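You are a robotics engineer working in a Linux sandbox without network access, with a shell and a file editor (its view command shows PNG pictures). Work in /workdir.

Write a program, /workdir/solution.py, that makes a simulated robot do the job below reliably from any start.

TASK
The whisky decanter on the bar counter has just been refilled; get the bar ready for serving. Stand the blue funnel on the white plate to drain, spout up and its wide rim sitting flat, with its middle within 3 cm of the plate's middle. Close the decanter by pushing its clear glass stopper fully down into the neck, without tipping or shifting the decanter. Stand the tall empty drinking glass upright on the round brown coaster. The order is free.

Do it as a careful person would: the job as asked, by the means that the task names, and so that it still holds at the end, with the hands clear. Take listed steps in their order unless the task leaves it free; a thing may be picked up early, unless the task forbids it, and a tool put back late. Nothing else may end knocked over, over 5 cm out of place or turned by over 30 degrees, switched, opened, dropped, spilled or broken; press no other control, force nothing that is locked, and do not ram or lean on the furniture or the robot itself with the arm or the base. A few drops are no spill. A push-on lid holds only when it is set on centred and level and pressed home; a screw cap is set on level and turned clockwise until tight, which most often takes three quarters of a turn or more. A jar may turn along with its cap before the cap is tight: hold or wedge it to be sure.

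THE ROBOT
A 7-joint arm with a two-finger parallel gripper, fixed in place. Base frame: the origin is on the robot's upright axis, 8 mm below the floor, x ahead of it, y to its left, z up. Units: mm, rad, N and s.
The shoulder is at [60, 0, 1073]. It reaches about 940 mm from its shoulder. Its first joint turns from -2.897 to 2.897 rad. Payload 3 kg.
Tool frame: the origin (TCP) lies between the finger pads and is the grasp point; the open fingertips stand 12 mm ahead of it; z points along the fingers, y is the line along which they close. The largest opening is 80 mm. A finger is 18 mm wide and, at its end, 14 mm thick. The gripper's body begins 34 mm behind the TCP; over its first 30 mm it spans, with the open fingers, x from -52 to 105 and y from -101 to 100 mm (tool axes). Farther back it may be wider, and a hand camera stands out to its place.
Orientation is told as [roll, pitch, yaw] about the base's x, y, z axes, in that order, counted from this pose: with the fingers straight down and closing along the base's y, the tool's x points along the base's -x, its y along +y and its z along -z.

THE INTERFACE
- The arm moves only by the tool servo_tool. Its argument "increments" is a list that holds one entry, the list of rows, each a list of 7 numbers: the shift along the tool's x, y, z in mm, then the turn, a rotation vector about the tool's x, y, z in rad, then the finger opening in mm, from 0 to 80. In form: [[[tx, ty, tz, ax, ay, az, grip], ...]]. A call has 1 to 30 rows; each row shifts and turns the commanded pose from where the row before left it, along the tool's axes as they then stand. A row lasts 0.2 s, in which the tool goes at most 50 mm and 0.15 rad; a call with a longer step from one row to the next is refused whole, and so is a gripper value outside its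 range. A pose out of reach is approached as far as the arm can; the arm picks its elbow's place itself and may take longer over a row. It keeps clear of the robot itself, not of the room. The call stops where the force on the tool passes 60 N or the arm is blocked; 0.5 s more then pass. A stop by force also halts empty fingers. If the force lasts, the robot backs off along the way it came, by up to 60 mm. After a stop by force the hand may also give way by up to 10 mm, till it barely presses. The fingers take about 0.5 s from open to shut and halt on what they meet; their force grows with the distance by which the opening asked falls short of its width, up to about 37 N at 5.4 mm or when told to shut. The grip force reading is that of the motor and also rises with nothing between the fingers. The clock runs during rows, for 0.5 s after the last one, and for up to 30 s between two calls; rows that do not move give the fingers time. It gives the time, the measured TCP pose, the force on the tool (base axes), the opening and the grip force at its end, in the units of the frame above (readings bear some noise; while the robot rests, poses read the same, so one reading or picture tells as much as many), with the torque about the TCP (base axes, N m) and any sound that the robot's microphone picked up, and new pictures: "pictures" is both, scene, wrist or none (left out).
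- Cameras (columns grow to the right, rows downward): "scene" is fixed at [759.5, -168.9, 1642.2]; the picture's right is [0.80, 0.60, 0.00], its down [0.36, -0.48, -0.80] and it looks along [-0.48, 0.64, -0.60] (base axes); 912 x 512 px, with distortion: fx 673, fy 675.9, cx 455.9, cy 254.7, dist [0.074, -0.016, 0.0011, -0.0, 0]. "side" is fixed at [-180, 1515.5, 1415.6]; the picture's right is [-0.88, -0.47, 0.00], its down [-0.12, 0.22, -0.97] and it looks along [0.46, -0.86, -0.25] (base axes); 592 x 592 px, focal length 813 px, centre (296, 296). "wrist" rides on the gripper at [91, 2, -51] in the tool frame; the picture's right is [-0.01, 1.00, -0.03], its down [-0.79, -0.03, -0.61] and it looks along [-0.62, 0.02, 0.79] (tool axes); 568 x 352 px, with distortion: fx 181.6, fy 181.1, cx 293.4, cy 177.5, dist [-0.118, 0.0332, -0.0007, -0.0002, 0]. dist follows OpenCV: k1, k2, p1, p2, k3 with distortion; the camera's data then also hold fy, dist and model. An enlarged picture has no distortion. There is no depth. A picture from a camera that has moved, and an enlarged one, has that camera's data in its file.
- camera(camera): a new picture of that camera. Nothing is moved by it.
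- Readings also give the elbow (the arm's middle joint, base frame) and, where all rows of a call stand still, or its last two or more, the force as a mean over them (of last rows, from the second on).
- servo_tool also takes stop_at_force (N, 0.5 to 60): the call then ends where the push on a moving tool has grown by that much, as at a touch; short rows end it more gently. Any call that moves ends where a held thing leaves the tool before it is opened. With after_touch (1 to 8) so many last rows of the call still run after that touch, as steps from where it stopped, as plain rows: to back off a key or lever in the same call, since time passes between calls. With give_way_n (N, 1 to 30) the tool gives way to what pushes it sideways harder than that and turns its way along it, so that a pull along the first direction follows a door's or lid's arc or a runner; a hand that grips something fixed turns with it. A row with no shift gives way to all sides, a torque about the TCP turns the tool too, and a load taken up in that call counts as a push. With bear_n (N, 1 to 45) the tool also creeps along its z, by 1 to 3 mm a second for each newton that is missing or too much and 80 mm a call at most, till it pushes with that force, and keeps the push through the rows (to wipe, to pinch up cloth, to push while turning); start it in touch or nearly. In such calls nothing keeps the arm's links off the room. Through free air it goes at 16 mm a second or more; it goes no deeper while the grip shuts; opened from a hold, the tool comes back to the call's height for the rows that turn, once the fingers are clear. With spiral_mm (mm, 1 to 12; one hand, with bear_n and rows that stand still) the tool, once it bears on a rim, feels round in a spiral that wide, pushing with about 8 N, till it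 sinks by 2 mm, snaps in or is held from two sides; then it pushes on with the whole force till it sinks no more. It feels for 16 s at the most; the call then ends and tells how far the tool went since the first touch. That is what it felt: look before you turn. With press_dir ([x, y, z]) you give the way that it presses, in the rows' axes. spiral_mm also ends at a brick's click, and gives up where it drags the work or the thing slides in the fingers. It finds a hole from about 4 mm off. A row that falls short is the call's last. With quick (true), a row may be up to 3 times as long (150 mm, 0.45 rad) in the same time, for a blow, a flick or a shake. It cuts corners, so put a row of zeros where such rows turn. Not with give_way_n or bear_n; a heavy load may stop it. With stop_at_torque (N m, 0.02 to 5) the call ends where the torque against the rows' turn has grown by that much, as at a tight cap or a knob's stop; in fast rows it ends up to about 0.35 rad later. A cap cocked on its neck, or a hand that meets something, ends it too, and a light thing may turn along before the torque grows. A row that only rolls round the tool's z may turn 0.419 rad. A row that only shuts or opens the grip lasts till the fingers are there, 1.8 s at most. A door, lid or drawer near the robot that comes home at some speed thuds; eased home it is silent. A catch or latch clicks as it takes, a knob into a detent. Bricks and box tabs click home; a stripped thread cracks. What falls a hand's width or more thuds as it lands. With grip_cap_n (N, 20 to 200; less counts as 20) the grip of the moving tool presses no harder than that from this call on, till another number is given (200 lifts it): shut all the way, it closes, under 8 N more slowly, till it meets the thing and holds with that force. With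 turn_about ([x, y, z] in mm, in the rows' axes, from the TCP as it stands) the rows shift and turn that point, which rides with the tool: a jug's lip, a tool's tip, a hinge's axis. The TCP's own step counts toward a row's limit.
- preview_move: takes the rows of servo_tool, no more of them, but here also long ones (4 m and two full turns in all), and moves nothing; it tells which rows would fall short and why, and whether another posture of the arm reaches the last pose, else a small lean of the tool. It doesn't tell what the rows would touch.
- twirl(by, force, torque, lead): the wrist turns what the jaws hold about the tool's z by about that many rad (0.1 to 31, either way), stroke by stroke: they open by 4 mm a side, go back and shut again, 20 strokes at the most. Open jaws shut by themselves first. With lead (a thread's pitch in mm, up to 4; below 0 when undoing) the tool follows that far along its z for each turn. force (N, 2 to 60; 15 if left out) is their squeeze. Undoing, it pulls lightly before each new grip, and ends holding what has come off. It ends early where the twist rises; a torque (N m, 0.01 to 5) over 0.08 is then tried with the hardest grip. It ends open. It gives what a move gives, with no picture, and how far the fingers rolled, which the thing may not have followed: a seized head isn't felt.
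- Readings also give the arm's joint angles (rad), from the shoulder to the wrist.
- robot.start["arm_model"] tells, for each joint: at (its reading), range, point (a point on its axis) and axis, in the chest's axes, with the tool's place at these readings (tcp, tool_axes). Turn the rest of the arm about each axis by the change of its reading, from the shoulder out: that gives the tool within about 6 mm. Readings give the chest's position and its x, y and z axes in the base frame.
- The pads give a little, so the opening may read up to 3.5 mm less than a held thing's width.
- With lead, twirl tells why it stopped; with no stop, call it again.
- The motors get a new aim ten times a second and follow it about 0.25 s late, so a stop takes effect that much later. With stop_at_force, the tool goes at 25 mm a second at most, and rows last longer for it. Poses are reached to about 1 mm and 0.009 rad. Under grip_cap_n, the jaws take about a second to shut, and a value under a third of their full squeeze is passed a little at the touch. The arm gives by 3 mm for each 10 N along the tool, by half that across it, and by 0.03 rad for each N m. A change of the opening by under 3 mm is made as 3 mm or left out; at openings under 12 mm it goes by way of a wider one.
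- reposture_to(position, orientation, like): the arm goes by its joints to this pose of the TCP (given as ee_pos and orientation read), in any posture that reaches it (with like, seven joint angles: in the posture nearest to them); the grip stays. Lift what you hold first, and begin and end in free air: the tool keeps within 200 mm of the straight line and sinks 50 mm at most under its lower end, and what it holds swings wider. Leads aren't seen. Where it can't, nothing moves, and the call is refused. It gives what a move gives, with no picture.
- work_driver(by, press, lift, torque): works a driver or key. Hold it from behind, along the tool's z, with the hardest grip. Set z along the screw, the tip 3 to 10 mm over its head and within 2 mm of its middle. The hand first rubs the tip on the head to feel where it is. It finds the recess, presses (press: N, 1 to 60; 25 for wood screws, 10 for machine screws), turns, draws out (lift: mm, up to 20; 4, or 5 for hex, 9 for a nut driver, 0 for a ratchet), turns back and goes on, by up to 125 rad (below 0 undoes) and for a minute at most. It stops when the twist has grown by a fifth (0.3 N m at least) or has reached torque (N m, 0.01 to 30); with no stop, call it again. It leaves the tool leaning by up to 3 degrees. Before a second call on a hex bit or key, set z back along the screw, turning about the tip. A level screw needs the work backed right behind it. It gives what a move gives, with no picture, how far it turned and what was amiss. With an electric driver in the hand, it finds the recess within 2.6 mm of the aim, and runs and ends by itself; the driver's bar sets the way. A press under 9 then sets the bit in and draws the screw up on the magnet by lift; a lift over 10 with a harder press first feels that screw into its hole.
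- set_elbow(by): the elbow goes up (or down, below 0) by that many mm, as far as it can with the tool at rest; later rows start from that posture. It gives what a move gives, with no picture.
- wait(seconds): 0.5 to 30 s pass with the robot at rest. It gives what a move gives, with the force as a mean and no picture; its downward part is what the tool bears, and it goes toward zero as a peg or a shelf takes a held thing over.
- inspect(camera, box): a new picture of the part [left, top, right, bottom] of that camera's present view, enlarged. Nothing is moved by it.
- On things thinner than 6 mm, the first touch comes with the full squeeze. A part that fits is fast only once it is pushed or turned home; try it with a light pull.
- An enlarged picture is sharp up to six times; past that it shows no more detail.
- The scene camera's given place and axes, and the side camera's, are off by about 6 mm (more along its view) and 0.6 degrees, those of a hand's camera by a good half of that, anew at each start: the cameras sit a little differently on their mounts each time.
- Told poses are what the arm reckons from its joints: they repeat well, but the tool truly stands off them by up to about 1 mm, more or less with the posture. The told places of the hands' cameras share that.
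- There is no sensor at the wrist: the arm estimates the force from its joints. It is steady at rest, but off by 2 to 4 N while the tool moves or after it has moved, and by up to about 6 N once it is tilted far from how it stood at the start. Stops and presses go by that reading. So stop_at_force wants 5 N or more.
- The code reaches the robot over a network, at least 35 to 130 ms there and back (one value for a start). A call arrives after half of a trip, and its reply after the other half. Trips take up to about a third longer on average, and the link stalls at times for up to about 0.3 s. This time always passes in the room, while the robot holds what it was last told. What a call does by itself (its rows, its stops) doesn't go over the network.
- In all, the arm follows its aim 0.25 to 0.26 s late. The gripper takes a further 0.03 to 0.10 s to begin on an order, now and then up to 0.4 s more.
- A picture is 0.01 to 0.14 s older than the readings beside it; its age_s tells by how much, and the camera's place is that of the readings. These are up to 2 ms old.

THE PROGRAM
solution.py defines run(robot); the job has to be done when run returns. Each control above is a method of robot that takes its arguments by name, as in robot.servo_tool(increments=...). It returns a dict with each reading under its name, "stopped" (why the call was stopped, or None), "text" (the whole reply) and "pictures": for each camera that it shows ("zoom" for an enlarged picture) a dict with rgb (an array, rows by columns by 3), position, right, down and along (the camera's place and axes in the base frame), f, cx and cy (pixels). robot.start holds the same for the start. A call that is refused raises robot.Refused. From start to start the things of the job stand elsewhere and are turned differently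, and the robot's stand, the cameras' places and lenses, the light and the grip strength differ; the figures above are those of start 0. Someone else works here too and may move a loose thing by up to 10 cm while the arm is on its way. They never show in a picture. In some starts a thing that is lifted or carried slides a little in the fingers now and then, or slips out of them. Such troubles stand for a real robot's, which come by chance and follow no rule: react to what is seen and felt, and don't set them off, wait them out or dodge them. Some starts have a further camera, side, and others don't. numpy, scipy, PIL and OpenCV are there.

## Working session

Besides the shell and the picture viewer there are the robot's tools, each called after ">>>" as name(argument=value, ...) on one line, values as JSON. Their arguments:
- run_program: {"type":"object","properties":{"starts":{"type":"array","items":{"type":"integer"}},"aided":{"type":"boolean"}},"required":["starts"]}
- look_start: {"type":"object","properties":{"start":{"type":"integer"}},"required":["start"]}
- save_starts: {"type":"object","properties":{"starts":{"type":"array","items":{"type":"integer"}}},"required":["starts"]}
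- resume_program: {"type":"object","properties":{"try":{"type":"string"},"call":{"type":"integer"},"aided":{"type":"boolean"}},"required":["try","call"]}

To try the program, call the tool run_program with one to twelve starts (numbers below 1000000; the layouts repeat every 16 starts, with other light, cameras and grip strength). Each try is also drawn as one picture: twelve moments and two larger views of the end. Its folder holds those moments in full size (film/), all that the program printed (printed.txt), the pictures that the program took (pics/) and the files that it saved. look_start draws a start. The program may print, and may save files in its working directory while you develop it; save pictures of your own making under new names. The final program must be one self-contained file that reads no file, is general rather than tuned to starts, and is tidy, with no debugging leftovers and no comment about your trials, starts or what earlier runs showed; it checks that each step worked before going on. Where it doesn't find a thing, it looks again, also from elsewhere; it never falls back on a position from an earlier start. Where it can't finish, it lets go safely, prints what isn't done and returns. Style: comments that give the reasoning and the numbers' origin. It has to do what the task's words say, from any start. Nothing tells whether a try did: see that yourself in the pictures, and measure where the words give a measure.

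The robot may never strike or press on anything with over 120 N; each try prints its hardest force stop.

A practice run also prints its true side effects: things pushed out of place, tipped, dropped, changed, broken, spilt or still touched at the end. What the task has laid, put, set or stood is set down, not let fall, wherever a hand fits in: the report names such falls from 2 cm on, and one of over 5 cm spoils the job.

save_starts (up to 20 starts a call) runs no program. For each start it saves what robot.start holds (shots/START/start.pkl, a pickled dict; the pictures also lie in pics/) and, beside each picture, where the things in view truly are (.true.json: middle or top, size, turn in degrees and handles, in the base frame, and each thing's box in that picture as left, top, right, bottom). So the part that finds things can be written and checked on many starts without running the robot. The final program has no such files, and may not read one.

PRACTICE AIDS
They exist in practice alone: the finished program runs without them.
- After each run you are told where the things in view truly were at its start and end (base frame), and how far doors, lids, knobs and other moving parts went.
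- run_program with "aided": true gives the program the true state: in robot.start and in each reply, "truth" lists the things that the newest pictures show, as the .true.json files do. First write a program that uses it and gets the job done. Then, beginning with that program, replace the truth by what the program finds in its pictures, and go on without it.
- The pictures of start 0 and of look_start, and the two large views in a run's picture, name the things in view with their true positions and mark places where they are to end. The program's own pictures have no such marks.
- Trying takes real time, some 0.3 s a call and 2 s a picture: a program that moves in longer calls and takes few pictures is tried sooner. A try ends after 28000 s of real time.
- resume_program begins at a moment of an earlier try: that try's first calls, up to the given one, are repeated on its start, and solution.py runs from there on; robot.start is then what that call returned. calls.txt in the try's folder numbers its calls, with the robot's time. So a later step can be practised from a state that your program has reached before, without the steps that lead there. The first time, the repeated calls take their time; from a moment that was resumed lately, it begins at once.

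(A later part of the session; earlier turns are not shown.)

```bash
cd /workdir && cat src/40_things.py src/45_clutter.py
```

```text
# ---------------------------------------------------------------- the things

# Profiles as (radius, height) from foot to top, read off enlarged pictures and
# split into convex parts.  The outline fit corrects each thing's size.
PROFILES = {
    "funnel": [[(57.3, 0), (57.3, 6), (55, 7), (8.5, 72)], [(8.5, 72), (5.8, 125)]],
    "coaster": [[(47.8, 0), (47.8, 7)]],
    "plate": [[(60, 0), (99.8, 19)]],
    "glass": [[(28.5, 0), (32, 145)]],
    "decanter": [[(40, 0), (45, 10), (45, 122), (18, 160)], [(18, 160), (16.5, 196)],
                 [(16.5, 196), (22, 204.5), (20, 207)]],
    "stopper": [[(8.8, 0), (11.2, 22)], [(18, 22), (19.3, 23.5), (12, 31)],
                [(12, 31), (23.6, 44), (24, 59.5), (12.5, 72.5), (6.5, 76)]],
}
BALL_HEIGHT, BALL_RADIUS, PLUG_LENGTH = 52.0, 23.0, 22.0     # the stopper's
FACETS = 10
TAB = 20.0                                                   # beyond the funnel's rim
RIM_RADIUS = 31.0                                            # mid-wall of the glass

# What each thing is to end on, and how high its foot then is over the top.
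SEATS = {"glass": ("coaster", 7.0), "funnel": ("plate", 5.0), "stopper": ("decanter", 185.0)}


def ring(radius, height, count=24, start=0.0):
    return radius * level(start + 2 * np.pi * np.arange(count) / count) + height * UP


class Thing:
    """One thing of the job.  Its state is x, y, its foot's height over the top,
    its turn (to a corner of the stopper, to the funnel's tab), and its relative size."""

    def __init__(self, name, counter, place, lift=0.0):
        self.name, self.counter = name, counter
        self.state = np.array([place[0], place[1], lift, 0.0, 1.0])
        self.doubt = np.array([8, 8, 0, 0.3 * (name == "stopper"), 0.03])

    @property
    def foot(self):
        return self.state[:3] + self.counter.height * UP

    @property
    def height(self):
        return PROFILES[self.name][-1][-1][1] * self.state[4]

    @property
    def radius(self):
        return max(r for part in PROFILES[self.name] for r, _ in part) * self.state[4]

    @property
    def top(self):
        return self.foot + self.height * UP

    def to_base(self, local):
        return self.foot + self.state[4] * np.asarray(local) @ about(2, self.state[3]).T

    def parts(self):
        """The corners of each convex part, in the thing's own frame."""
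        sides = FACETS if self.name == "stopper" else 48
        return [np.vstack([ring(r, h, sides) for r, h in part]) for part in PROFILES[self.name]]

    def distance(self, points):
        """Signed distance from the thing, read from a chart of its cross-section."""
        section = np.zeros((600, 300), np.uint8)
        for part in PROFILES[self.name]:
            corners = np.array([(0, part[0][1]), *part, (0, part[-1][1])]) * self.state[4]
            cv2.fillPoly(section, [(corners + (0, 200)).round().astype(np.int32)], 1)
        chart = ndimage.distance_transform_edt(1 - section) - ndimage.distance_transform_edt(section)
        x, y, z = np.moveaxis(points - self.foot, -1, 0)
        return chart[(z + 200).clip(0, 599).astype(int), np.hypot(x, y).clip(0, 299).astype(int)]

    def outline(self, view):
        """Points (own frame) on the lines that show well in this view, and the
        outward normals of those lines in the picture."""
        parts = {"glass": [ring(RIM_RADIUS, 145, 48)], "plate": [ring(99.8, 19, 48)],
                 "decanter": self.parts()[-1:]}.get(self.name, self.parts())
        hulls = []
        for corners in parts:
            pixels = view.project(self.to_base(corners)).astype(np.float32)
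            order = cv2.convexHull(pixels, returnPoints=False)[:, 0]
            hulls.append((corners[order], pixels[order]))
        points, normals = [], []
        for corners, pixels in hulls:
            sides = np.roll(pixels, -1, 0) - pixels
            run = np.r_[0, np.cumsum(np.linalg.norm(sides, axis=1))]
            at = np.interp((np.arange(64) + 0.5) / 64 * run[-1], run, np.arange(len(run)))
            i, share = np.minimum(at.astype(int), len(sides) - 1), (at % 1)[:, None]
            free = [all(cv2.pointPolygonTest(other, p.tolist(), True) < -2
                        for _, other in hulls if other is not pixels)
                    for p in pixels[i] + share * sides[i]]
            points.append((corners[i] + share * (np.roll(corners, -1, 0) - corners)[i])[free])
            normals.append((unit(sides[i])[:, ::-1] * (1, -1))[free])
        return np.vstack(points), np.vstack(normals)


# ---------------------------------------------------------------- finding them

def prepare(view, counter, point):
    """Adds the maps, each from 0 to 1, by which things near point are known."""
    backdrop(view, counter)
    red, green, blue = np.moveaxis(view.tint, -1, 0)
    view.blue = ramp(blue - red, 0.4, 0.8) * ramp(blue - green, 0.15, 0.35)
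    view.brown = ramp(-green, 0.35, 0.7) * ramp(red - green, -0.05, 0.12)
    view.solid = ramp(contrast(view.tint), 0.25, 0.6)
    # Clear glass shows only as thin dark lines, where it mirrors the dim room.
    width = max(int(10 * view.scale(point)), 4) | 1
    dip = cv2.morphologyEx(view.grey, cv2.MORPH_BLACKHAT, disc(min(width, 41)))
    view.lines = cv2.GaussianBlur(ramp(dip, 0.04, 0.25), (0, 0), min(1.3 * view.scale(point), 9))
    return view


def disc(width):
    return cv2.getStructuringElement(cv2.MORPH_ELLIPSE, (width, width))


def likeness(name, view, feet):
    """How much this view looks as if the thing stood at each of the feet."""
    def at(image, offsets):
        return sample(image, view.project(feet[:, None] + offsets))

    def mean(image, *offsets):
        return np.mean([at(image, each).mean(1) for each in offsets], 0)

    def axis(*heights):
        return np.outer(heights, UP)

    sight = unit(feet + BALL_HEIGHT * UP - view.place)
    side = unit(np.cross(sight, UP))[:, None]

    def flanks(radius, *heights):
        return np.concatenate([axis(*heights) + radius * side, axis(*heights) - radius * side], 1)

    def round_ball(radius):
        x, y, _ = ring(radius, 0, 20).T[..., None]
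        return BALL_HEIGHT * UP + x * side + y * np.cross(side, sight[:, None])

    if name == "funnel":
        return (mean(view.blue, ring(48, 6, 12), axis(60, 80, 95, 110))
                - mean(view.blue, ring(70, 0, 12), flanks(24, 110, 125)))
    if name == "coaster":
        return mean(view.brown, ring(41, 7, 12), ring(20, 7, 5)) - mean(view.brown, ring(59, 3, 12))
    if name == "plate":
        inner, rim, outer = (at(view.grey, ring(r, 18, 20)) for r in (78, 92, 106))
        return (ramp(abs(rim - outer), 0.02, 0.15) - ramp(abs(rim - inner), 0.05, 0.25)).mean(1)
    if name == "glass":
        rim = at(view.lines, ring(RIM_RADIUS, 145, 20)) - at(view.lines, ring(RIM_RADIUS - 9, 145, 20))
        return (ramp(rim, 0, 0.4).mean(1) - 0.5 * mean(view.lines, ring(RIM_RADIUS + 9, 145, 10))
                - 0.5 * mean(view.solid, axis(40, 70, 100)))
    if name == "decanter":
        whisky = mean(view.brown, ring(22, 22, 8)) - mean(view.brown, flanks(54, 10, 25))
        neck = mean(view.lines, ring(20.5, 205, 12), flanks(15.5, 168, 180, 192))
        return 0.4 * whisky + neck - 0.5 * mean(view.lines, flanks(27, 185, 195, 205))
    edge = ramp(at(view.lines, round_ball(BALL_RADIUS - 1)), 0, 0.5).mean(1)
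    return (edge - 1.5 * mean(view.lines, round_ball(BALL_RADIUS + 9))
            - 0.5 * mean(view.solid, round_ball(10)[:, ::4]))


def search(name, views, counter, near=None, span=130.0, lift=0.0, others=()):
    """The best place for the thing that none of the others takes up, on the whole
    bay or within span of near, and its score.  The worst third of the views is
    left out: there it may be hidden by, or seen against, another thing."""
    if near is None:
        low, high = (0, 0), (BAY_WIDTH + 250, FAR_WALL - 20)
    else:
        low, high = counter.to_local(near)[:2] - span, counter.to_local(near)[:2] + span
    telling = {"glass": 145, "decanter": 200, "stopper": BALL_HEIGHT}.get(name, 10) * UP

    def scores(feet):
        table = np.array([np.where(view.sees(view.project(feet + telling)),
                                   likeness(name, view, feet), -9) for view in views])
        count = np.maximum(np.ceil((table > -9).sum(0) * 2 / 3), np.ceil(len(views) / 3))
        ranked = np.maximum(-np.sort(-table, 0), 0)
        return (ranked * (np.arange(len(views))[:, None] < count)).sum(0) / count

    step = 5.0 if name in ("glass", "decanter", "stopper") else 8.0
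    feet = counter.to_base(mesh(*map(np.arange, low, high, (step, step)), lift)).reshape(-1, 3)
    for other in others:
        if other.height > 30 and other.state[2] < 30:
            feet = feet[np.linalg.norm((feet - other.foot)[:, :2], axis=1) > other.radius + 10]
    fine = mesh(*[np.linspace(-0.4, 0.4, 5) * step] * 2).reshape(-1, 3)
    feet = (feet[np.argsort(-scores(feet))[:20], None] + fine).reshape(-1, 3)
    score = scores(feet)
    return Thing(name, counter, feet[score.argmax()], lift), score.max()


def tab_direction(funnel, views):
    """The direction in which blue shows just outside the funnel's rim."""
    count = 72
    blue = [sample(view.blue, view.project(funnel.foot + ring(funnel.radius + TAB / 2, 3, count)))
            for view in views]
    # The cone hides a different part of that ring in each view; the tab is blue in all.
    agreed = np.median(blue, 0) + 0.3 * np.mean(blue, 0) + np.percentile(blue, 25, 0)
    return 2 * np.pi * ndimage.gaussian_filter1d(agreed, 1.5, mode="wrap").argmax() / count


# ---------------------------------------------------------------- measuring them

def counter_outline(counter, view):
    """Like Thing.outline, for the front and left edges of the top."""
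    points, normals = [], []
    for start, end, inward in COUNTER_EDGES[:2]:
        line = np.linspace((*start, 0), (*end, 0), 40)
        pixels = view.project(counter.to_base(line))
        normal = unit(np.gradient(pixels, axis=0))[:, ::-1] * (1, -1)
        inside = view.project(counter.to_base(line + (*inward, 0))) - pixels
        points.append(line[1:-1])
        normals.append((-normal * np.sign((normal * inside).sum(1, keepdims=True)))[1:-1])
    return np.vstack(points), np.vstack(normals)


def trace(model, view, reach):
    """Follows the model's outline in the view, up to reach mm to either side.
    Gives the outline's points, their normals, the pixels where the picture has
    them, and how clear each of these is (0 to 1)."""
    name = getattr(model, "name", "counter")
    points, normals = counter_outline(model, view) if name == "counter" else model.outline(view)
    places = model.to_base(points)
    pixels, scale = view.project(places), min(view.scale(places.mean(0)), 12)
    step = 0.5
    span = max(reach * scale, 1.5)
    offsets = step * np.arange(-int(span / step) - 8, int(span / step) + 9)
    across = pixels[:, None] + offsets[:, None] * normals[:, None]
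    along = normals[:, None, ::-1] * (1, -1)
    rgb = np.mean([sample(view.rgb, across + k * along) for k in (-1.5, -0.5, 0.5, 1.5)], 0) + 8.0
    rgb = rgb**2                # undo the gamma, or blurred dark things look too small
    light = rgb.mean(2).max(1, keepdims=True)
    profile = (rgb[..., 0] - rgb[..., 2] if name == "funnel" else rgb.mean(2)) / light
    if name == "glass":         # a dark line as wide as the 2 mm wall
        blur = max(1.0 * scale, 1.0) / step
        response = 3 * blur**2 * ndimage.gaussian_filter1d(profile, blur, order=2)
    else:                       # a step to lighter, or less blue, outside
        response = 4 / step * ndimage.gaussian_filter1d(profile, 0.8 / step, order=1)
        response = {"counter": -response, "plate": 2 * abs(response)}.get(name, response)
    peak = (response > np.roll(response, 1, 1)) & (response >= np.roll(response, -1, 1))
    appeal = np.sqrt(response.clip(0)) * peak * (abs(offsets) <= span) * (1 - 0.4 * (offsets / span) ** 2)
    best = appeal.argmax(1).clip(1, len(offsets) - 2)
    before, top, after = (response[np.arange(len(best)), best + k] for k in (-1, 0, 1))
    shift = offsets[best] + step * (0.5 * (before - after) / (before - 2 * top + after - 1e-9)).clip(-1, 1)
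    clear = ramp(top, 0.07, 0.4) * (appeal.max(1) > 0) * view.sees(across).all(1)
    return points, normals, pixels + shift[:, None] * normals, clear


def adjust(models, views, unknowns, reaches):
    """Fits the models' outlines to the views.  Each unknown is (array, doubt):
    the array is changed in place, and doubt tells how far off each of its
    entries may be at the outset (0: not at all).  Gives, for each model, the
    share of its outline that the pictures bear out."""
    free = [(array, i, doubt[i]) for array, doubt in unknowns for i in np.flatnonzero(doubt)]
    moved = np.zeros(len(free))                 # so far, in units of doubt
    for reach in reaches:
        traces = [(model, view, *trace(model, view, reach)) for model in models for view in views]
        traces = [t for t in traces if np.count_nonzero(t[-1]) >= 8]
        if not traces:
            return [0.0] * len(models)
        scales = [min(view.scale(model.to_base(points).mean(0)), 12) for model, view, points, *_ in traces]

        def misses():
            return np.concatenate([((view.project(model.to_base(points)) - found) * normals).sum(1) / scale
                                   for (model, view, points, normals, found, _), scale in zip(traces, scales)])

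        miss, slopes = misses(), []
        for array, i, doubt in free:
            array[i] += 0.01 * doubt
            slopes.append((misses() - miss) / 0.01)
            array[i] -= 0.01 * doubt
        slopes = np.array(slopes).T
        # Half a pixel plus the profiles' own error; neighbours along a line err alike.
        noise = np.concatenate([np.full(len(t[2]), 0.4 + 0.5 / scale) for t, scale in zip(traces, scales)])
        clear = np.concatenate([t[-1] for t in traces])
        change = np.zeros(len(free))
        for tolerance in np.geomspace(reach, reach / 5, 8):
            weight = 0.25 * clear / noise**2 / (1 + ((miss + slopes @ change) / np.maximum(tolerance, noise)) ** 2) ** 2
            change = -np.linalg.solve(slopes.T @ (weight[:, None] * slopes) + np.eye(len(free)),
                                      slopes.T @ (weight * miss) + moved)
        for (array, i, doubt), amount in zip(free, change):
            array[i] += amount * doubt
        moved += change
    owner = np.concatenate([np.full(len(t[2]), models.index(t[0])) for t in traces])
    borne = (clear > 0) & (abs(miss + slopes @ change) < 1.5 * noise)
    return [borne[owner == k].mean() if k in owner else 0.0 for k in range(len(models))]


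def edge_match(thing, view, shifts):
    """For each shift of the thing, the share of its outline that runs along an
    edge in the picture, be that light or dark on its inner side."""
    points, normals = thing.outline(view)
    places = thing.to_base(points)
    blur = np.clip(0.35 * view.scale(places.mean(0)), 0.7, 3)
    slope = blur * np.dstack(np.gradient(cv2.GaussianBlur(view.grey, (0, 0), blur))[::-1])
    pixels = view.project(places + shifts[:, None])
    slopes, seen = sample(slope.astype(np.float32), pixels), view.sees(pixels)
    strength = np.linalg.norm(slopes, axis=-1)
    agreed = (unit(slopes) * normals).sum(-1) ** 8 * strength / (strength + 0.015)
    return (agreed * seen).sum(1) / np.maximum(seen.sum(1), 0.4 * len(points))


def best_shift(thing, view, shifts):
    """The shift that matches best, however the stopper's facets are turned, and its score."""
    scores = []
    for _ in range(5 if thing.name == "stopper" else 1):
        scores.append(edge_match(thing, view, shifts))
        thing.state[3] += (thing.name == "stopper") * 2 * np.pi / FACETS / 5
    return shifts[np.max(scores, 0).argmax()], np.max(scores)


# Mounting errors as the robot's description gives them: shift, then turn.
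CAMERA_DOUBT = {"wrist": (3, 3, 5, 0.007, 0.007, 0.007), "scene": (6, 6, 12, 0.011, 0.011, 0.011),
                "side": (6, 6, 12, 0.011, 0.011, 0.011)}


# ---------------------------------------------------------------- all else on the top

CELL = 8.0
MAP_US, MAP_VS = np.arange(-120, 1000, CELL), np.arange(-120, FAR_WALL, CELL)
MAP_WS = np.arange(0, CABINET_UNDERSIDE, CELL)
SHADOW = 22.0       # how far the contact shadows of things and walls spread


def votes(view, counter, things):
    """Two maps: where this view shows an unknown thing, and where bare furniture.
    It has no say where it shows a known thing, or a shadow that is to be expected."""
    say, lit = view.open * view.backed, np.ones_like(view.open)
    for thing in things:
        for corners in thing.parts():
            view.blank(say, thing.to_base(corners))
        view.blank(say, thing.to_base(ring(thing.radius + SHADOW, -thing.state[2])))
    for u in range(0, 1400, 40):
        v = WALL if u < CABINET_WIDTH else FAR_WALL
        view.blank(lit, counter.to_base([(u + du, v - dv, w) for du in (-8, 48)
                                         for dv, w in ((SHADOW, 0), (0, SHADOW))]))
    strength = contrast(cv2.GaussianBlur(view.tint, (0, 0), 0.8))
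    busy = ramp(strength - 0.35 * (1 - lit), 0.06, 0.13) * (say > 0.5)
    # Closing gaps of a bottle neck's width fills in clear and pale parts.
    width = int(26 * view.scale(counter.to_base([350, 300, 100]))) | 1
    busy = cv2.morphologyEx(busy, cv2.MORPH_CLOSE, disc(min(width, 61)))
    return np.dstack([busy * say, (1 - busy) * say * (0.3 + 0.7 * lit)]).astype(np.float32)


def clutter_heights(views, counter, things):
    """How high unknown things stand over each cell of the top.  A spot is taken
    if hardly any view shows bare furniture through it."""
    cells = mesh(MAP_US, MAP_VS)
    u, v = cells[..., 0], cells[..., 1]
    free = ((u > 0) & (v > np.where(u < BAY_WIDTH, 0, STEP))
            & (v < np.where(u < CABINET_WIDTH, WALL, FAR_WALL) - 15))
    for thing in things:
        free &= np.linalg.norm((cells - counter.to_local(thing.foot))[..., :2], axis=-1) > thing.radius
    spots = counter.to_base(cells[free][:, None] + np.outer(MAP_WS[:42], UP))
    taken, bare = np.moveaxis(sum(sample(votes(view, counter, things), view.project(spots))
                                  for view in views), -1, 0)
    # Things stand on the top, so a bare foot counts heavily against a column;
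    # it ends where the evidence, summed from below, peaks.
    evidence = np.clip((taken - 3 * bare - 1) / (taken + bare + 1), -1, 1)
    evidence[:, 1] -= 2 + 5 * np.maximum(bare[:, :2].mean(1) - 0.5, 0)
    evidence[:, 0] = 0
    heights = np.zeros(free.shape)
    heights[free] = MAP_WS[evidence.cumsum(1).argmax(1)]
    heights = ndimage.grey_opening(heights, 2)
    # A clear neck may go unseen, so allow for one over the middle of whatever
    # is as slim and as tall as a bottle's body.
    inward = CELL * ndimage.distance_transform_edt(heights > 90)
    widest = ndimage.maximum_filter(inward, 9)
    neck = (inward > np.maximum(widest - CELL, 2 * CELL)) & (widest < 45)
    return np.where(neck, np.maximum(heights, ndimage.median_filter(heights, 5) + 70), heights)
```

```bash
cd /workdir && cat src/50_plan.py src/60_robot.py
```

```text
# ---------------------------------------------------------------- planning

# The robot's own camera post, as the side camera shows it: x, y and radius.
POST = (-175.0, 190.0, 50.0)
# The joints' ranges less a margin.  The second is held to where the elbow stays
# off the robot's back, the fourth to just short of a stretched arm (0.47).
JOINT_LOW = np.array([-2.7, -1.0, -2.7, 0.66, -2.7, -0.45, -3.55])
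JOINT_HIGH = np.array([2.7, 1.65, 2.7, 2.9, 2.7, 3.0, 1.95])
# Roughly how far the hand's corners move for one unit of each entry of a stance.
STANCE_MM = np.array([1, 600, 1, 200, 200, 200, 120])


def outside(*beyond):
    """Signed distance to a box, from how far a point lies beyond it on each axis."""
    beyond = np.array(beyond)
    return np.sqrt((beyond.clip(0) ** 2).sum(0)) + beyond.max(0).clip(None, 0)


class Space:
    """Distances to the furniture, to the clutter and to the given things."""

    def __init__(self, counter, clutter, things):
        self.counter = counter
        solid = MAP_WS < clutter[..., None]
        self.field = np.full(solid.shape, 300.0)
        if solid.any():
            self.field = CELL * np.where(solid, 0.5 - ndimage.distance_transform_edt(solid),
                                         ndimage.distance_transform_edt(~solid) - 0.5)
        spots = counter.to_base(mesh(MAP_US, MAP_VS)[:, :, None] + np.outer(MAP_WS, UP))
        for thing in things:
            # The height of a flat thing is well known, so it needs less margin.
            self.field = np.minimum(self.field, thing.distance(spots) + 8 * (thing.height < 30))

    def gaps(self, q, riders):
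        """The free space round each ball of the arm at joint angles q."""
        middles, radii = arm_balls(q, riders)
        u, v, w = local = np.moveaxis(self.counter.to_local(middles), -1, 0)
        index = [(x - line[0]) / CELL for x, line in zip(local, (MAP_US, MAP_VS, MAP_WS))]
        things = (ndimage.map_coordinates(self.field, index, order=1, mode="nearest")
                  + np.maximum(MAP_VS[0] - v, w - MAP_WS[-1]).clip(0))
        aside = abs(u - CABINET_WIDTH / 2) - CABINET_WIDTH / 2 - 10
        # The cabinet's two doors begin 35 mm above its underside.  Each may stand
        # 20 degrees ajar, and their handles stand out by 35 mm in the middle.
        doors = CABINET_FRONT + 0.36 * aside.clip(None, 0) - 35 * ramp(-aside, 240, 280)
        return np.min([things, WALL - v, outside(-u, -v, w) + 15,
                       outside(aside, CABINET_FRONT - v, CABINET_UNDERSIDE - w),
                       outside(aside, doors - v, CABINET_UNDERSIDE + 35 - w),
                       np.linalg.norm(middles[..., :2] - POST[:2], axis=-1) - POST[2]], 0) - radii

    def risk(self, stances, riders):
        """A cost and the least gap (far below 0 if the stance can't be taken).  The cost
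        grows e-fold for each 10 mm less room, near the joints' limits, and with twist."""
        q = np.nan_to_num(posture(stances))
        # Each link, and all that rides on the hand, counts by its nearest ball.
        gaps = np.minimum.reduceat(self.gaps(q, riders), np.cumsum([0, *map(len, LINK_BALLS)]), axis=-1)
        slack = np.minimum(q - JOINT_LOW, JOINT_HIGH - q)
        cost = ((2 * np.exp(-gaps.clip(0) / 10) - gaps.clip(None, 0) / 2).sum(-1)
                + (0.5 * np.exp(-slack.clip(0) / 0.06) - 100 * slack.clip(None, 0)).sum(-1)
                + 0.2 * (q[..., 2] ** 2 + q[..., 4] ** 2))
        return cost, np.where(slack.min(-1) > -0.05, gaps.min(-1), -999)

    def route(self, start, goal, riders, carrying=False):
        """Stances, close together, along a roomy way from start to goal.  Three
        via points are bred by the cross-entropy method.  While carrying, the hand
        turns only about the vertical, so the load stays upright, and it keeps low."""
        def through(vias, count):
            ends = np.broadcast_to([start, goal], vias.shape[:-2] + (2, 7))
            knots = np.concatenate([ends[..., :1, :], vias, ends[..., 1:, :]], -2)
            return np.maximum(1 - abs(np.linspace(0, 4, count)[:, None] - np.arange(5)), 0) @ knots

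        def price(paths):
            steps = np.linalg.norm(np.diff(paths, axis=-2) * STANCE_MM, axis=-1)
            cost = self.risk(paths, riders)[0][..., 1:]
            height = carrying * (paths[..., 1:, HEIGHT] - floor) / 600
            return (steps * (cost + height + 0.05)).sum(-1) / 100 + 2 * cost.max(-1)

        floor = min(start[HEIGHT], goal[HEIGHT])
        at_ends = self.risk(np.array([start, goal]), riders)[1].min()
        straight = np.linspace(start, goal, 5)[1:-1]
        best = through(straight, 161)
        random = np.random.default_rng(0)
        # First guesses: as it is, drawn back toward the robot, lifted, and both.
        for attempt, (back, up) in enumerate([(0, 0), (150, 0), (0, 100), (150, 100)] * 2):
            if self.risk(best, riders)[1].min() > min(at_ends - 2, 40 - 4 * attempt):
                break
            vias = raised(straight, up) - back * np.eye(7)[RADIAL]
            spread = np.array([90, 0.15, 60, 0.3, 0.1, 0.25, 0.4]) * ((np.arange(7) < LEAN) | (not carrying))
            elite = vias[None]
            for _ in range(20):
                brood = np.vstack([elite[:4], vias + spread * random.normal(size=(80, 3, 7))])
                brood[..., RADIAL] = brood[..., RADIAL].clip(280)
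                brood[..., HEIGHT] = brood[..., HEIGHT].clip(floor)
                elite = brood[np.argsort(price(through(brood, 29)))[:10]]
                vias, spread = elite.mean(0), 0.45 * spread + 0.55 * elite.std(0)
            best = min(best, through(elite[0], 161), through(vias, 161), key=price)
        if self.risk(best, riders)[1].min() < max(min(at_ends - 4, 3), -40):
            raise Trouble("there is no clear way for the arm")
        return best


SLIDE = 12.0        # room that is left for a load that slides down in the fingers


class Grip:
    """How a thing is to sit in a hand with this tilt and roll.  The pads close
    level and above its centre of mass, so that it hangs upright by itself."""

    def __init__(self, thing, tilt, roll):
        self.thing, self.tilt, self.roll = thing, tilt, roll
        if thing.name == "glass":
            # As deep as leaves 4 mm between the near rim and the palm, which is
            # 37 mm behind the pads' middle.  That middle stays 4 mm short of the axis.
            depth = (33 - (thing.radius - 3) * np.sin(tilt)) / np.cos(tilt)
            pads = np.array([-4, 0, thing.height - min(depth, 20)])
            self.width = 2 * thing.radius
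            balls = [(*p, 4) for p in ring(26, 4, 8)] + [(0, 0, h, 34) for h in (36, 75, 115)]
        elif thing.name == "funnel":
            pads = (thing.height - 29) * UP
            self.width = 14.0
            # Its tab stands out by 20 mm, on whichever side.
            balls = [(*p, 5) for p in (*ring(73, 5, 14), *ring(40, 5, 4))] + [(0, 0, 36, 34)]
        else:
            pads = (thing.height - 30) * UP
            self.width = 2 * BALL_RADIUS
            balls = [(0, 0, BALL_HEIGHT, 25), (0, 0, 24, 19), (0, 0, 10, 11), (0, 0, 10 - SLIDE, 10)]
        # So far above the grasp the fingertips clear the thing's top by 20 mm.
        self.hover = thing.height - pads[2] + 32
        axes = hand_axes(0, tilt, roll)
        self.foot = (0, 0, 3) - pads @ axes         # the pads' middle is 3 mm ahead of the TCP
        self.balls = [(*(self.foot + ball[:3] @ axes), ball[3]) for ball in np.array(balls)]

    def stance(self, foot, heading):
        """The stance that has the thing's foot there."""
        return stance_at(foot - hand_axes(heading, self.tilt, self.roll) @ self.foot,
                         heading, self.tilt, self.roll)

    def best_heading(self, foot, space):
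        """Cost, least gap and heading of the roomiest way to come down on that spot."""
        swings = np.linspace(-1.6, 1.6, 41)
        stances = self.stance(foot, bearing(foot) + swings)
        cost, gap = space.risk(np.linspace(stances, raised(stances, self.hover), 3), finger_balls(80))
        cost = cost.max(0) + 0.04 * swings**2
        best = cost.argmin()
        return cost[best], gap[:, best].min(), bearing(foot) + swings[best]


# For each thing: the hand's rolls, its tilts, the tilt that
# suits best and the cost of leaving that.  The glass stands under the cabinet, so
# the hand must lean; the stopper is pressed straight down, so it should not.
HOLDS = {"glass": ((-np.pi,), np.arange(0.5, 1.26, 0.05), 0.8, 0.5),
         "funnel": ((-np.pi, 0), np.arange(0, 1.01, 0.1), 0.5, 0.3),
         "stopper": ((0,), np.arange(-0.2, 0.56, 0.05), 0.0, 4.0)}


def choose_grip(thing, target, space):
    """The grip that leaves most room both where the thing is and at the target."""
    rolls, tilts, liked, weight = HOLDS[thing.name]

    def cost(grip):
        return (grip.best_heading(thing.foot, space)[0] + grip.best_heading(target, space)[0]
                + weight * (grip.tilt - liked) ** 2 + 0.1 * rolls.index(grip.roll))

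    return min((Grip(thing, tilt, roll) for roll in rolls for tilt in tilts), key=cost)


# ---------------------------------------------------------------- driving the robot

class Arm:
    """Moves the arm, and keeps track of its readings and of what it holds."""

    def __init__(self, robot):
        self.robot, self.reading = robot, robot.start
        self.opening = 80.0         # as last asked for
        self.swing = 0.0            # likewise; a pose alone doesn't tell it from roll
        self.grip = None

    @property
    def tcp(self):
        return np.array(self.reading["ee_pos"], float)

    @property
    def axes(self):
        return axes_of(self.reading["orientation"])

    @property
    def joints(self):
        return np.array(self.reading["joint angles"], float)

    @property
    def gap(self):
        return self.reading["finger_gap"]

    @property
    def force(self):
        return np.array(self.reading["force"], float)

    @property
    def stance(self):
        heading = bearing(self.tcp) + self.swing
        lean, back, spin = Rotation.from_matrix(
            about(2, -heading) @ self.axes @ FINGERS_DOWN).as_euler("XYZ")
        roll = (1.5 * np.pi - spin) % (2 * np.pi) - 1.5 * np.pi
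        return stance_at(self.tcp, heading, -back, roll) + lean * np.eye(7)[LEAN]

    @property
    def riders(self):
        return finger_balls(self.gap) + (self.grip.balls if self.grip else [])

    def steer(self, stances, **options):
        """One call with a row for each stance.  Gives why it stopped, if it did."""
        tcp, axes, rows = self.tcp, self.axes, []
        for next_tcp, next_axes in zip(*pose_of(np.array(stances))):
            rows.append([*(next_tcp - tcp) @ axes, *Rotation.from_matrix(axes.T @ next_axes).as_rotvec()])
            tcp, axes = next_tcp, next_axes
        self.swing = stances[-1][SWING]
        return self._servo(rows, **options)

    def stand(self, rows, **options):
        return self._servo([[0] * 6] * rows, **options)

    def _servo(self, rows, **options):
        self.reading = self.robot.servo_tool(
            increments=[[[*map(float, row), self.opening] for row in rows]], **options)
        self._check_hold()
        return self.reading["stopped"]

    def _check_hold(self):
        """Moves the load along with the hand, and notices if it is gone."""
        if self.grip:
            load = self.grip.thing
            load.state[:3] += self.tcp + self.axes @ self.grip.foot - load.foot
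            if self.gap < 0.6 * self.grip.width or "left the tool" in str(self.reading["stopped"]):
                self.grip = None
                raise Trouble(f"the {load.name} slipped out of the fingers")

    def repose(self, stance):
        """Goes there by the joints, into the planned posture.  False if refused."""
        tcp, axes = pose_of(stance)
        try:
            self.reading = self.robot.reposture_to(
                position=tcp.tolist(), like=np.nan_to_num(posture(stance)).tolist(),
                orientation=Rotation.from_matrix(axes @ FINGERS_DOWN).as_euler("xyz").tolist())
        except self.robot.Refused:
            return False
        self.swing = stance[SWING]
        self._check_hold()
        if self.reading["stopped"]:
            raise Trouble(f"the arm was stopped: {self.reading['stopped']}")
        return True

    def glide(self, path, step, **options):
        """Follows the path in rows of at most step mm, easing in and out."""
        run = np.r_[0, np.linalg.norm(np.diff(path, axis=0) * STANCE_MM, axis=1).cumsum()]
        for start, end in zip(*(np.linspace(0, run[-1], int(run[-1] / (12 * step)) + 2)[k:] for k in (0, 1))):
            count = int(1.6 * (end - start) / step) + 2
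            at = start + (end - start) * np.sin(np.linspace(0, np.pi / 2, count + 1)[1:]) ** 2
            stances = np.transpose([np.interp(at, run, column) for column in np.transpose(path)])
            stopped = self.steer(stances, **options)
            if stopped or np.linalg.norm(self.tcp - pose_of(stances[-1])[0]) > 8:
                raise Trouble(f"the arm fell short: {stopped}")
            # Rows let the elbow drift off the posture whose clearance was checked.
            if abs(self.joints - posture(stances[-1])).max() > 0.25:
                self.repose(stances[-1])

    def go(self, goal, space):
        """Takes a planned way to the goal: gently with a load, else by the joints."""
        path = space.route(self.stance, goal, self.riders, carrying=bool(self.grip))
        if self.grip:
            return self.glide(path, 14)
        postures, gaps = posture(path), space.risk(path, self.riders)[1]
        here = 0
        while here < len(path) - 1:
            # The longest stride that, made by the joints, keeps as clear as the path.
            for there in range(len(path) - 1, here, -5):
                stride = np.linspace(self.joints, postures[there], 40)
                if space.gaps(stride, self.riders).min() > min(gaps[here:there + 1].min() - 3, 35):
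                    break
            if not self.repose(path[there]):
                self.glide(path[here:there + 1], 16)
            here = there

    def move(self, goal, step=12, **options):
        """A short, straight move."""
        self.glide([self.stance, goal], step, **options)

    def feel_down(self, distance, step):
        """Sinks until it touches; False if it doesn't within the distance.  The
        stop comes 0.25 s late, so rows of 1.5 mm add about 6 N to the 6 N asked."""
        return bool(self.steer([raised(self.stance, -by) for by in
                                np.linspace(0, distance, int(distance / step) + 2)[1:]], stop_at_force=6))

    def set_jaws(self, opening, **options):
        self.opening, self.grip = float(opening), None
        self.stand(3, **options)


class Eyes:
    """Takes pictures, enlarged onto what matters."""

    def __init__(self, robot, arm):
        self.robot, self.arm = robot, arm
        pictures = robot.start["pictures"]
        self.errors = {camera: np.zeros(6) for camera in pictures}
        self.first = {camera: View(camera, picture, robot.start, self.errors[camera])
                      for camera, picture in pictures.items()}
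        self.first_pose = arm.tcp, arm.axes
        self.fixed = [camera for camera in pictures if camera != "wrist"]

    def look(self, camera, points=None, subject=None):
        """A picture that just holds these points, or else the whole view.  The
        load in the hand counts as being in the way, unless it is the subject."""
        box = None if points is None else self._box(camera, np.asarray(points))
        if box is None:
            picture = self.robot.camera(camera=camera)["pictures"][camera]
        else:
            picture = self.robot.inspect(camera=camera, box=box)["pictures"]["zoom"]
        view = View(camera, picture, self.arm.reading, self.errors[camera])
        if self.arm.grip and self.arm.grip.thing is not subject:
            load = self.arm.grip.thing
            parts = load.parts()
            if load.name == "glass":        # its wall can be seen through, not its base or rim
                parts = [np.vstack([ring(31, 0), ring(31, 16)]),
                         *(ring(RIM_RADIUS, 145, 48)[:, None] + ring(4, 0, 6))]
            for corners in parts:
                view.blank(view.open, load.to_base(corners))
        return view

    def _box(self, camera, points):
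        view = self.first[camera]
        if camera == "wrist":
            # It rides with the tool, so its first picture still tells what lies where.
            tcp, axes = self.first_pose
            points = tcp + (points - self.arm.tcp) @ self.arm.axes @ axes.T
        pixels = np.clip(view.project(points), 0, view.size)
        low, high = pixels.min(0), pixels.max(0)
        if (high - low).min() < 12:
            return None
        return [*map(float, low), *map(float, high)]
```

```bash
cd /workdir && cat src/70_bar.py src/80_jobs.py dev_log.py
```

```text
# ---------------------------------------------------------------- knowing the bar

TALLEST = 300.0     # a wine bottle: until it is seen, the top counts as full of them
FOUND = 0.27        # search scores lie above 0.4 on a thing and below 0.2 off it


class Bar:
    """What has been seen of the counter, and the looking that it takes."""

    def __init__(self, arm, eyes):
        self.arm, self.eyes = arm, eyes
        self.counter = self._find_counter()
        self.things = {}
        self.clutter = TALLEST * (mesh(MAP_US, MAP_VS)[..., :2].min(-1) > 0)

    def space(self, *without):
        return Space(self.counter, self.clutter, [t for t in self.things.values() if t not in without])

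    def _find_counter(self):
        """With the hand drawn in, pans its camera toward where the first pictures
        suggest the counter, and further each way if its outline isn't plain."""
        views = [view for camera, view in self.eyes.first.items() if camera != "side"]
        guess = find_counter(views)[0]
        square = guess.state[3] + np.pi / 2
        middle = np.clip(bearing(guess.to_base([BAY_WIDTH / 2, 200, 0])), square - 0.3, square + 0.3)
        start = bearing(self.arm.tcp)
        middle = np.clip(middle, start - 1.2, start + 1.2)
        side = np.copysign(0.4, start - middle)
        for count, toward in enumerate((start, middle + side, middle - side, start - 2 * side, start + 2 * side)):
            stance = np.array([300, toward, SHOULDER[2] + 190, 0, 0, 0, 0])
            if not self.arm.repose(stance):
                self.arm.move(stance, 16)
            if count:
                views.append(self.eyes.look("wrist"))
            if count > 1:
                counter, score = find_counter(views)
                if score > 0.7:
                    return counter
        raise Trouble("the counter was not found")

    def _lookout(self, u, roll, space):
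        """A stance for looking at the top from about u along its front edge.
        Under the hand the camera looks across the top, over it nearly down."""
        along, back, tilt = (x.ravel() for x in np.meshgrid(
            np.arange(-150, 151, 30), np.arange(0, 121, 30), np.arange(0.15, 0.9, 0.1)))
        tcp = self.counter.to_base(np.stack([u + along, (90 if roll else -30) - back, 0 * back + TALLEST + 45], -1))
        sight = self.counter.to_base([350, 290, 0]) - tcp
        stances = stance_at(tcp, bearing(tcp) if roll else np.arctan2(sight[:, 1], sight[:, 0]), tilt, roll)
        stances[:, RADIAL] = stances[:, RADIAL].clip(300)
        stances[:, SWING] = stances[:, SWING].clip(-1.6, 1.6)
        cost = (space.risk(stances, self.arm.riders)[0] + (along**2 + back**2) / 200**2
                + 2 * (tilt - (0.85 if roll else 0.15)) ** 2)
        return stances[cost.argmin()]

    def survey(self, aside=0.0):
        """Looks at the whole bay from seven places, and finds all that stands in it."""
        counter, space = self.counter, self.space()
        bay = counter.to_base([(u, v, w) for u in (-20, 780) for v, w in ((-20, 0), (WALL, 0), (450, 200))])
        rounds = [(0, (20, 240, 460, 700)), (-np.pi, (150, 450, 700))]
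        views = []
        for roll, us in rounds[::1 if self.arm.stance[ROLL] > -np.pi / 2 else -1]:
            for u in us[::1 if counter.to_local(self.arm.tcp)[0] < 350 else -1]:
                self.arm.go(self._lookout(u + aside, roll, space), space)
                views.append(self.eyes.look("wrist", bay))
                if u == 20:         # from here the arm hides least
                    views += [self.eyes.look(camera, bay) for camera in self.eyes.fixed]
        self._interpret(views)

    def _interpret(self, views):
        counter, things = self.counter, {}
        wrist = [view for view in views if view.camera == "wrist"]

        def fit(reaches):
            return adjust([counter, *things.values()], wrist,
                          [(counter.state, (10, 10, 10, 0.03)), (wrist[0].error, CAMERA_DOUBT["wrist"])]
                          + [(thing.state, thing.doubt) for thing in things.values()], reaches)

        def find(names, pictures):
            for view in pictures:
                prepare(view, counter, counter.to_base([350, 250, 50]))
            for name in names:
                # A thing stands on the top, or else already in its place.
                finds = [search(name, pictures, counter, others=things.values())]
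                if name in SEATS and SEATS[name][0] in things:
                    base = things[SEATS[name][0]]
                    thing, score = search(name, pictures, counter, base.foot, 0.4 * base.radius, SEATS[name][1])
                    finds.append((thing, 1.3 * score))
                thing, score = max(finds, key=lambda found: found[1])
                debug(name, counter.to_local(thing.foot).round(), *[float(s) for t, s in finds])
                if score > FOUND:
                    things[name] = thing

        # The edges and the coloured things set the cameras right; only then do
        # the thin lines of the clear things agree between the pictures.
        adjust([counter], wrist, [(counter.state, (20, 20, 15, 0.05))], (30, 15, 6))
        find(("coaster", "plate", "funnel"), wrist)
        fit((10, 5, 3, 2))
        for view in views:
            if view.camera != "wrist":
                adjust([counter, *things.values()], [view], [(view.error, CAMERA_DOUBT[view.camera])],
                       (35, 20, 10, 5, 3))
        find(("glass", "decanter", "stopper"), views)
        debug(np.round(fit((5, 3, 2, 2)), 2))
        if "funnel" in things:
            things["funnel"].state[3] = tab_direction(things["funnel"], wrist)
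        debug_things(counter, things)
        self.things = things
        self.clutter = clutter_heights(views, counter, things.values())

    def _close_look(self, thing, shifts):
        """Which of these shifts the hand camera shows the thing to have; None if none."""
        heights = (max(thing.height - 80, -10) if thing.name != "decanter" else 180, thing.height + 10)
        corners = thing.to_base(np.vstack([ring(thing.radius + 12, h, 8) for h in heights]))
        view = self.eyes.look("wrist", np.vstack([corners + shifts[0], corners + shifts[-1]]), thing)
        shift, score = best_shift(thing, view, shifts)
        debug("close", thing.name, float(score), shift)
        return shift if score > 0.4 else None       # a true outline scores from 0.5 up

    def look_again(self, thing):
        """Checks from close by that the thing is still where it was, else finds it
        anew round about.  Gives how far its place had to be corrected."""
        before = thing.foot
        nearby = mesh(*[np.arange(-10, 10.1, 0.5)] * 2).reshape(-1, 3)
        shift = self._close_look(thing, nearby)
        if shift is not None and np.linalg.norm(shift) < 4:
            thing.state[:3] += shift / 2        # either measure is good to about 1 mm
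        else:
            around = before + np.vstack([ring(170, 0, 8), ring(170, thing.height, 8)])
            views = [prepare(self.eyes.look(camera, around), self.counter, before)
                     for camera in ("wrist", *self.eyes.fixed)]
            found, score = search(thing.name, views, self.counter, before, lift=thing.state[2])
            debug("wide", thing.name, float(score), found.foot - before)
            shift = self._close_look(found, nearby) if score > FOUND else None
            if shift is None:
                raise Trouble(f"the {thing.name} is no longer where it was")
            thing.state[:3] = found.state[:3] + shift
        return np.linalg.norm(thing.foot - before)

    def measure_slide(self):
        """Looks how far down the load has slid in the fingers, and allows for it."""
        grip = self.arm.grip
        shifts = mesh(np.arange(-2, 2.1, 0.5), np.arange(-25, 4, 0.5))[..., :2].reshape(-1, 2)
        shift = self._close_look(grip.thing, shifts @ [self.arm.axes[:, 1], UP])
        if shift is not None and shift[2] < -3:
            grip.foot += shift[2] * UP @ self.arm.axes
            grip.thing.state[2] += shift[2]


# ---------------------------------------------------------------- the job

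def seat_of(name, bar):
    """The middle of the place on which the thing's foot is to end."""
    base, height = SEATS[name]
    return bar.things[base].foot + height * bar.things[base].state[4] * UP


def pick_up(name, arm, bar):
    thing = bar.things[name]
    for _ in range(4):
        space = bar.space(thing)
        grip = choose_grip(thing, seat_of(name, bar), space)
        _, gap, heading = grip.best_heading(thing.foot, space)
        debug("grip", name, grip.tilt, grip.roll, gap, heading - bearing(thing.foot))
        if gap < -15:       # the clutter's map errs on the large side by about so much
            raise Trouble(f"there is no room for the hand at the {name}")
        arm.go(raised(grip.stance(thing.foot, heading), grip.hover), bar.space())
        if bar.look_again(thing) < 10:
            break
    else:
        raise Trouble(f"the {name} does not stay put")
    stance = grip.stance(thing.foot, heading)
    arm.move(raised(stance, grip.hover - 12))
    arm.move(stance, 5, stop_at_force=8)
    arm.set_jaws(grip.width + 7)
    arm.set_jaws(0)
    debug("gap", arm.gap, arm.force)
    if abs(arm.gap - grip.width) > 7:
        raise Trouble(f"the fingers shut to {arm.gap:.0f} mm, not on the {name}")
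    grip.origin, grip.spin = stance, thing.state[3] - heading
    arm.grip = grip
    # No higher than that it would be clear of the fingers if it fell.
    arm.move(raised(stance, grip.hover - 21), 6)


def bring_over(name, above, arm, bar):
    """Carries the thing to so far above its seat.  Gives the stance that seats it."""
    grip, base = arm.grip, bar.things[SEATS[name][0]]

    def seated(heading):
        # The plate's flat well is only just wide enough for the funnel's rim and tab together.
        aside = (name == "funnel") * TAB / 2 * level(grip.spin + heading)
        return grip.stance(seat_of(name, bar) - aside, heading)

    for _ in range(4):
        space = bar.space(grip.thing)
        _, gap, heading = grip.best_heading(seat_of(name, bar), space)
        debug("place", name, gap, heading - bearing(base.foot))
        if gap < -15:
            raise Trouble(f"there is no room for the hand at the {base.name}")
        path = space.route(arm.stance, raised(seated(heading), above), arm.riders, carrying=True)
        # The glass would hide the coaster, so it halts short for the look.
        way_left = np.linalg.norm(pose_of(path)[0] - pose_of(path[-1])[0], axis=1)
        halt = np.argmax(way_left <= (85 if name == "glass" else 0.1))
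        arm.glide(path[:halt + 1], 14)
        if bar.look_again(base) < 10:
            arm.glide([*path[halt:], raised(seated(heading), above - 8)], 14)
            return seated(heading)
    raise Trouble(f"the {base.name} does not stay put")


def let_go(arm):
    """Opens the fingers, first only just, and lifts them clear."""
    hover = arm.grip.hover
    arm.set_jaws(min(arm.gap + 8, 80))
    arm.set_jaws(80)
    arm.move(raised(arm.stance, hover))


def stand_on_seat(name, arm, bar):
    pick_up(name, arm, bar)
    seated = bring_over(name, 32, arm, bar)
    before = arm.force
    touched = arm.feel_down(29, 1.5)
    debug("touch", touched, arm.stance[HEIGHT] - seated[HEIGHT], arm.force - before, arm.gap)
    if not touched:
        raise Trouble(f"the {name} met nothing to stand on")
    let_go(arm)


def close_decanter(name, arm, bar):
    stopper = bar.things[name]
    pick_up(name, arm, bar)
    bring_over(name, PLUG_LENGTH + SLIDE + 20, arm, bar)
    heading = arm.stance[BEARING] + arm.stance[SWING]
    bar.measure_slide()
    # A plug that is over 3 mm off catches in the mouth 9 mm short of home.  The
    # camera errs most along its view, so that is where the next tries go.
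    for offset in (np.zeros(3), *ring(3.5, 0, 4, heading)[[0, 2, 1, 3]]):
        arm.move(arm.grip.stance(seat_of(name, bar) + offset + (PLUG_LENGTH + 6) * UP, heading), 5, stop_at_force=8)
        before = arm.force
        touched = arm.feel_down(PLUG_LENGTH + 12, 1.5)
        if stopper.foot[2] > seat_of(name, bar)[2] + 5.5:
            bar.measure_slide()
        debug("touch", touched, stopper.foot - seat_of(name, bar), arm.force - before, arm.gap)
        if not touched:
            raise Trouble("the stopper met no neck")
        if stopper.foot[2] < seat_of(name, bar)[2] + 5.5:
            break
        arm.move(raised(arm.stance, 15), 5)
    else:
        raise Trouble("the stopper did not enter the neck")
    way = unit(-UP @ arm.axes * (0.5, 0.5, 1)).tolist()
    for force in (15, 25, 35, 45):
        arm.stand(8, bear_n=force, press_dir=way)
        debug("press", force, stopper.foot - seat_of(name, bar), arm.force - before, arm.gap, arm.reading.get("heard"))
        if arm.reading.get("heard"):
            break
    arm.stand(8, bear_n=3, press_dir=way)
    let_go(arm)


JOBS = {"glass": stand_on_seat, "funnel": stand_on_seat, "stopper": close_decanter}


def make_safe(arm, bar):
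    """Frees the hand after trouble; a load goes back to where it came from."""
    for _ in range(2):
        try:
            if arm.grip:
                arm.move(raised(arm.stance, 25), 6)
                arm.go(raised(arm.grip.origin, 30), bar.space(arm.grip.thing))
                arm.feel_down(40, 1.5)
                return let_go(arm)
            if 3 < arm.gap < 75:        # empty fingers open only once they are clear
                arm.set_jaws(80)
            if arm.tcp[2] < bar.counter.height + TALLEST:
                arm.move(raised(arm.stance, 30))
            return arm.set_jaws(80)
        except Trouble as trouble:
            print(f"While freeing the hand: {trouble}.")


def in_place(name, bar):
    return (name in bar.things and SEATS[name][0] in bar.things
            and np.linalg.norm(bar.things[name].foot - seat_of(name, bar)) < 17)


def run(robot):
    arm = Arm(robot)
    bar = Bar(arm, Eyes(robot, arm))
    tries = dict.fromkeys(JOBS, 0)
    for aside in (0, 30, -30) * 4:
        try:
            bar.survey(aside)
            undone = [name for name in JOBS if not in_place(name, bar)]
            todo = sorted((name for name in undone if tries[name] < 4), key=lambda name: tries[name] // 2)
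            if not todo:
                break
            for name in todo:
                tries[name] += 1
                if name in bar.things and SEATS[name][0] in bar.things:
                    JOBS[name](name, arm, bar)
        except Trouble as trouble:
            print(f"Looking again, because {trouble}.")
            make_safe(arm, bar)
    print("Not done:", undone)


import pickle as _pickle, time as _time
_L=None;_out=[]
def debug(*a):
    _out.append('[%d] '%(len(_L.log)-1)+' '.join(('%.2f'%x if isinstance(x,float) else str(x)) for x in a).replace('array','').replace('np.float64','').replace('np.float32',''))
def debug_things(C,th):
    N={'funnel':'funnel','plate':'side plate','decanter':'crystal decanter','glass':'highball glass','coaster':'coaster','stopper':'decanter stopper'}
    T={t['name']:t for n,kw,r in _L.log for t in r.get('truth') or []};o=[]
    for n,t in th.items():
        if N[n] in T: o.append(n[:2]+' %.1f'%np.linalg.norm((t.foot+(n=='funnel')*10*level(t.state[3])-T[N[n]]['centre'])[:2]))
    if o: debug('ERR dz %.1f'%(C.height-T['side plate']['foot_top_z'][0]),*o)
_print=print
def print(*a): _print(*a); debug('PRINT',*a)
class _Logged:
    def __init__(s,robot):
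        s._r=robot; s.Refused=robot.Refused; s.start=robot.start; s.log=[]; s._add('start',{},robot.start)
    def _add(s,name,kw,r):
        r=dict(r); r['pictures']={c:{k:v for k,v in p.items() if k!='rgb'} for c,p in (r.get('pictures') or {}).items()}
        s.log.append((name,kw,r))
    def __getattr__(s,name):
        f=getattr(s._r,name)
        def call(**kw):
            try: r=f(**kw)
            except s.Refused as e: debug('REFUSED',name,str(e)[:60],np.array(kw.get('like',0))); raise
            s._add(name,kw,r)
            if r.get('stopped') or r.get('heard'): debug('  !',str(r.get('stopped'))[:50],'| heard:',r.get('heard'))
            return r
        return call
_run=run
def run(robot):
    global _L
    _L=_Logged(robot); t=_time.process_time(); _out.clear()
    np.set_printoptions(precision=1,suppress=True,linewidth=200)
    try: _run(_L)
    finally:
        _pickle.dump(_L.log,open('log.pkl','wb')); debug('cpu',round(_time.process_time()-t)); open('debug.txt','w').write('\n'.join(_out)+'\n')
```

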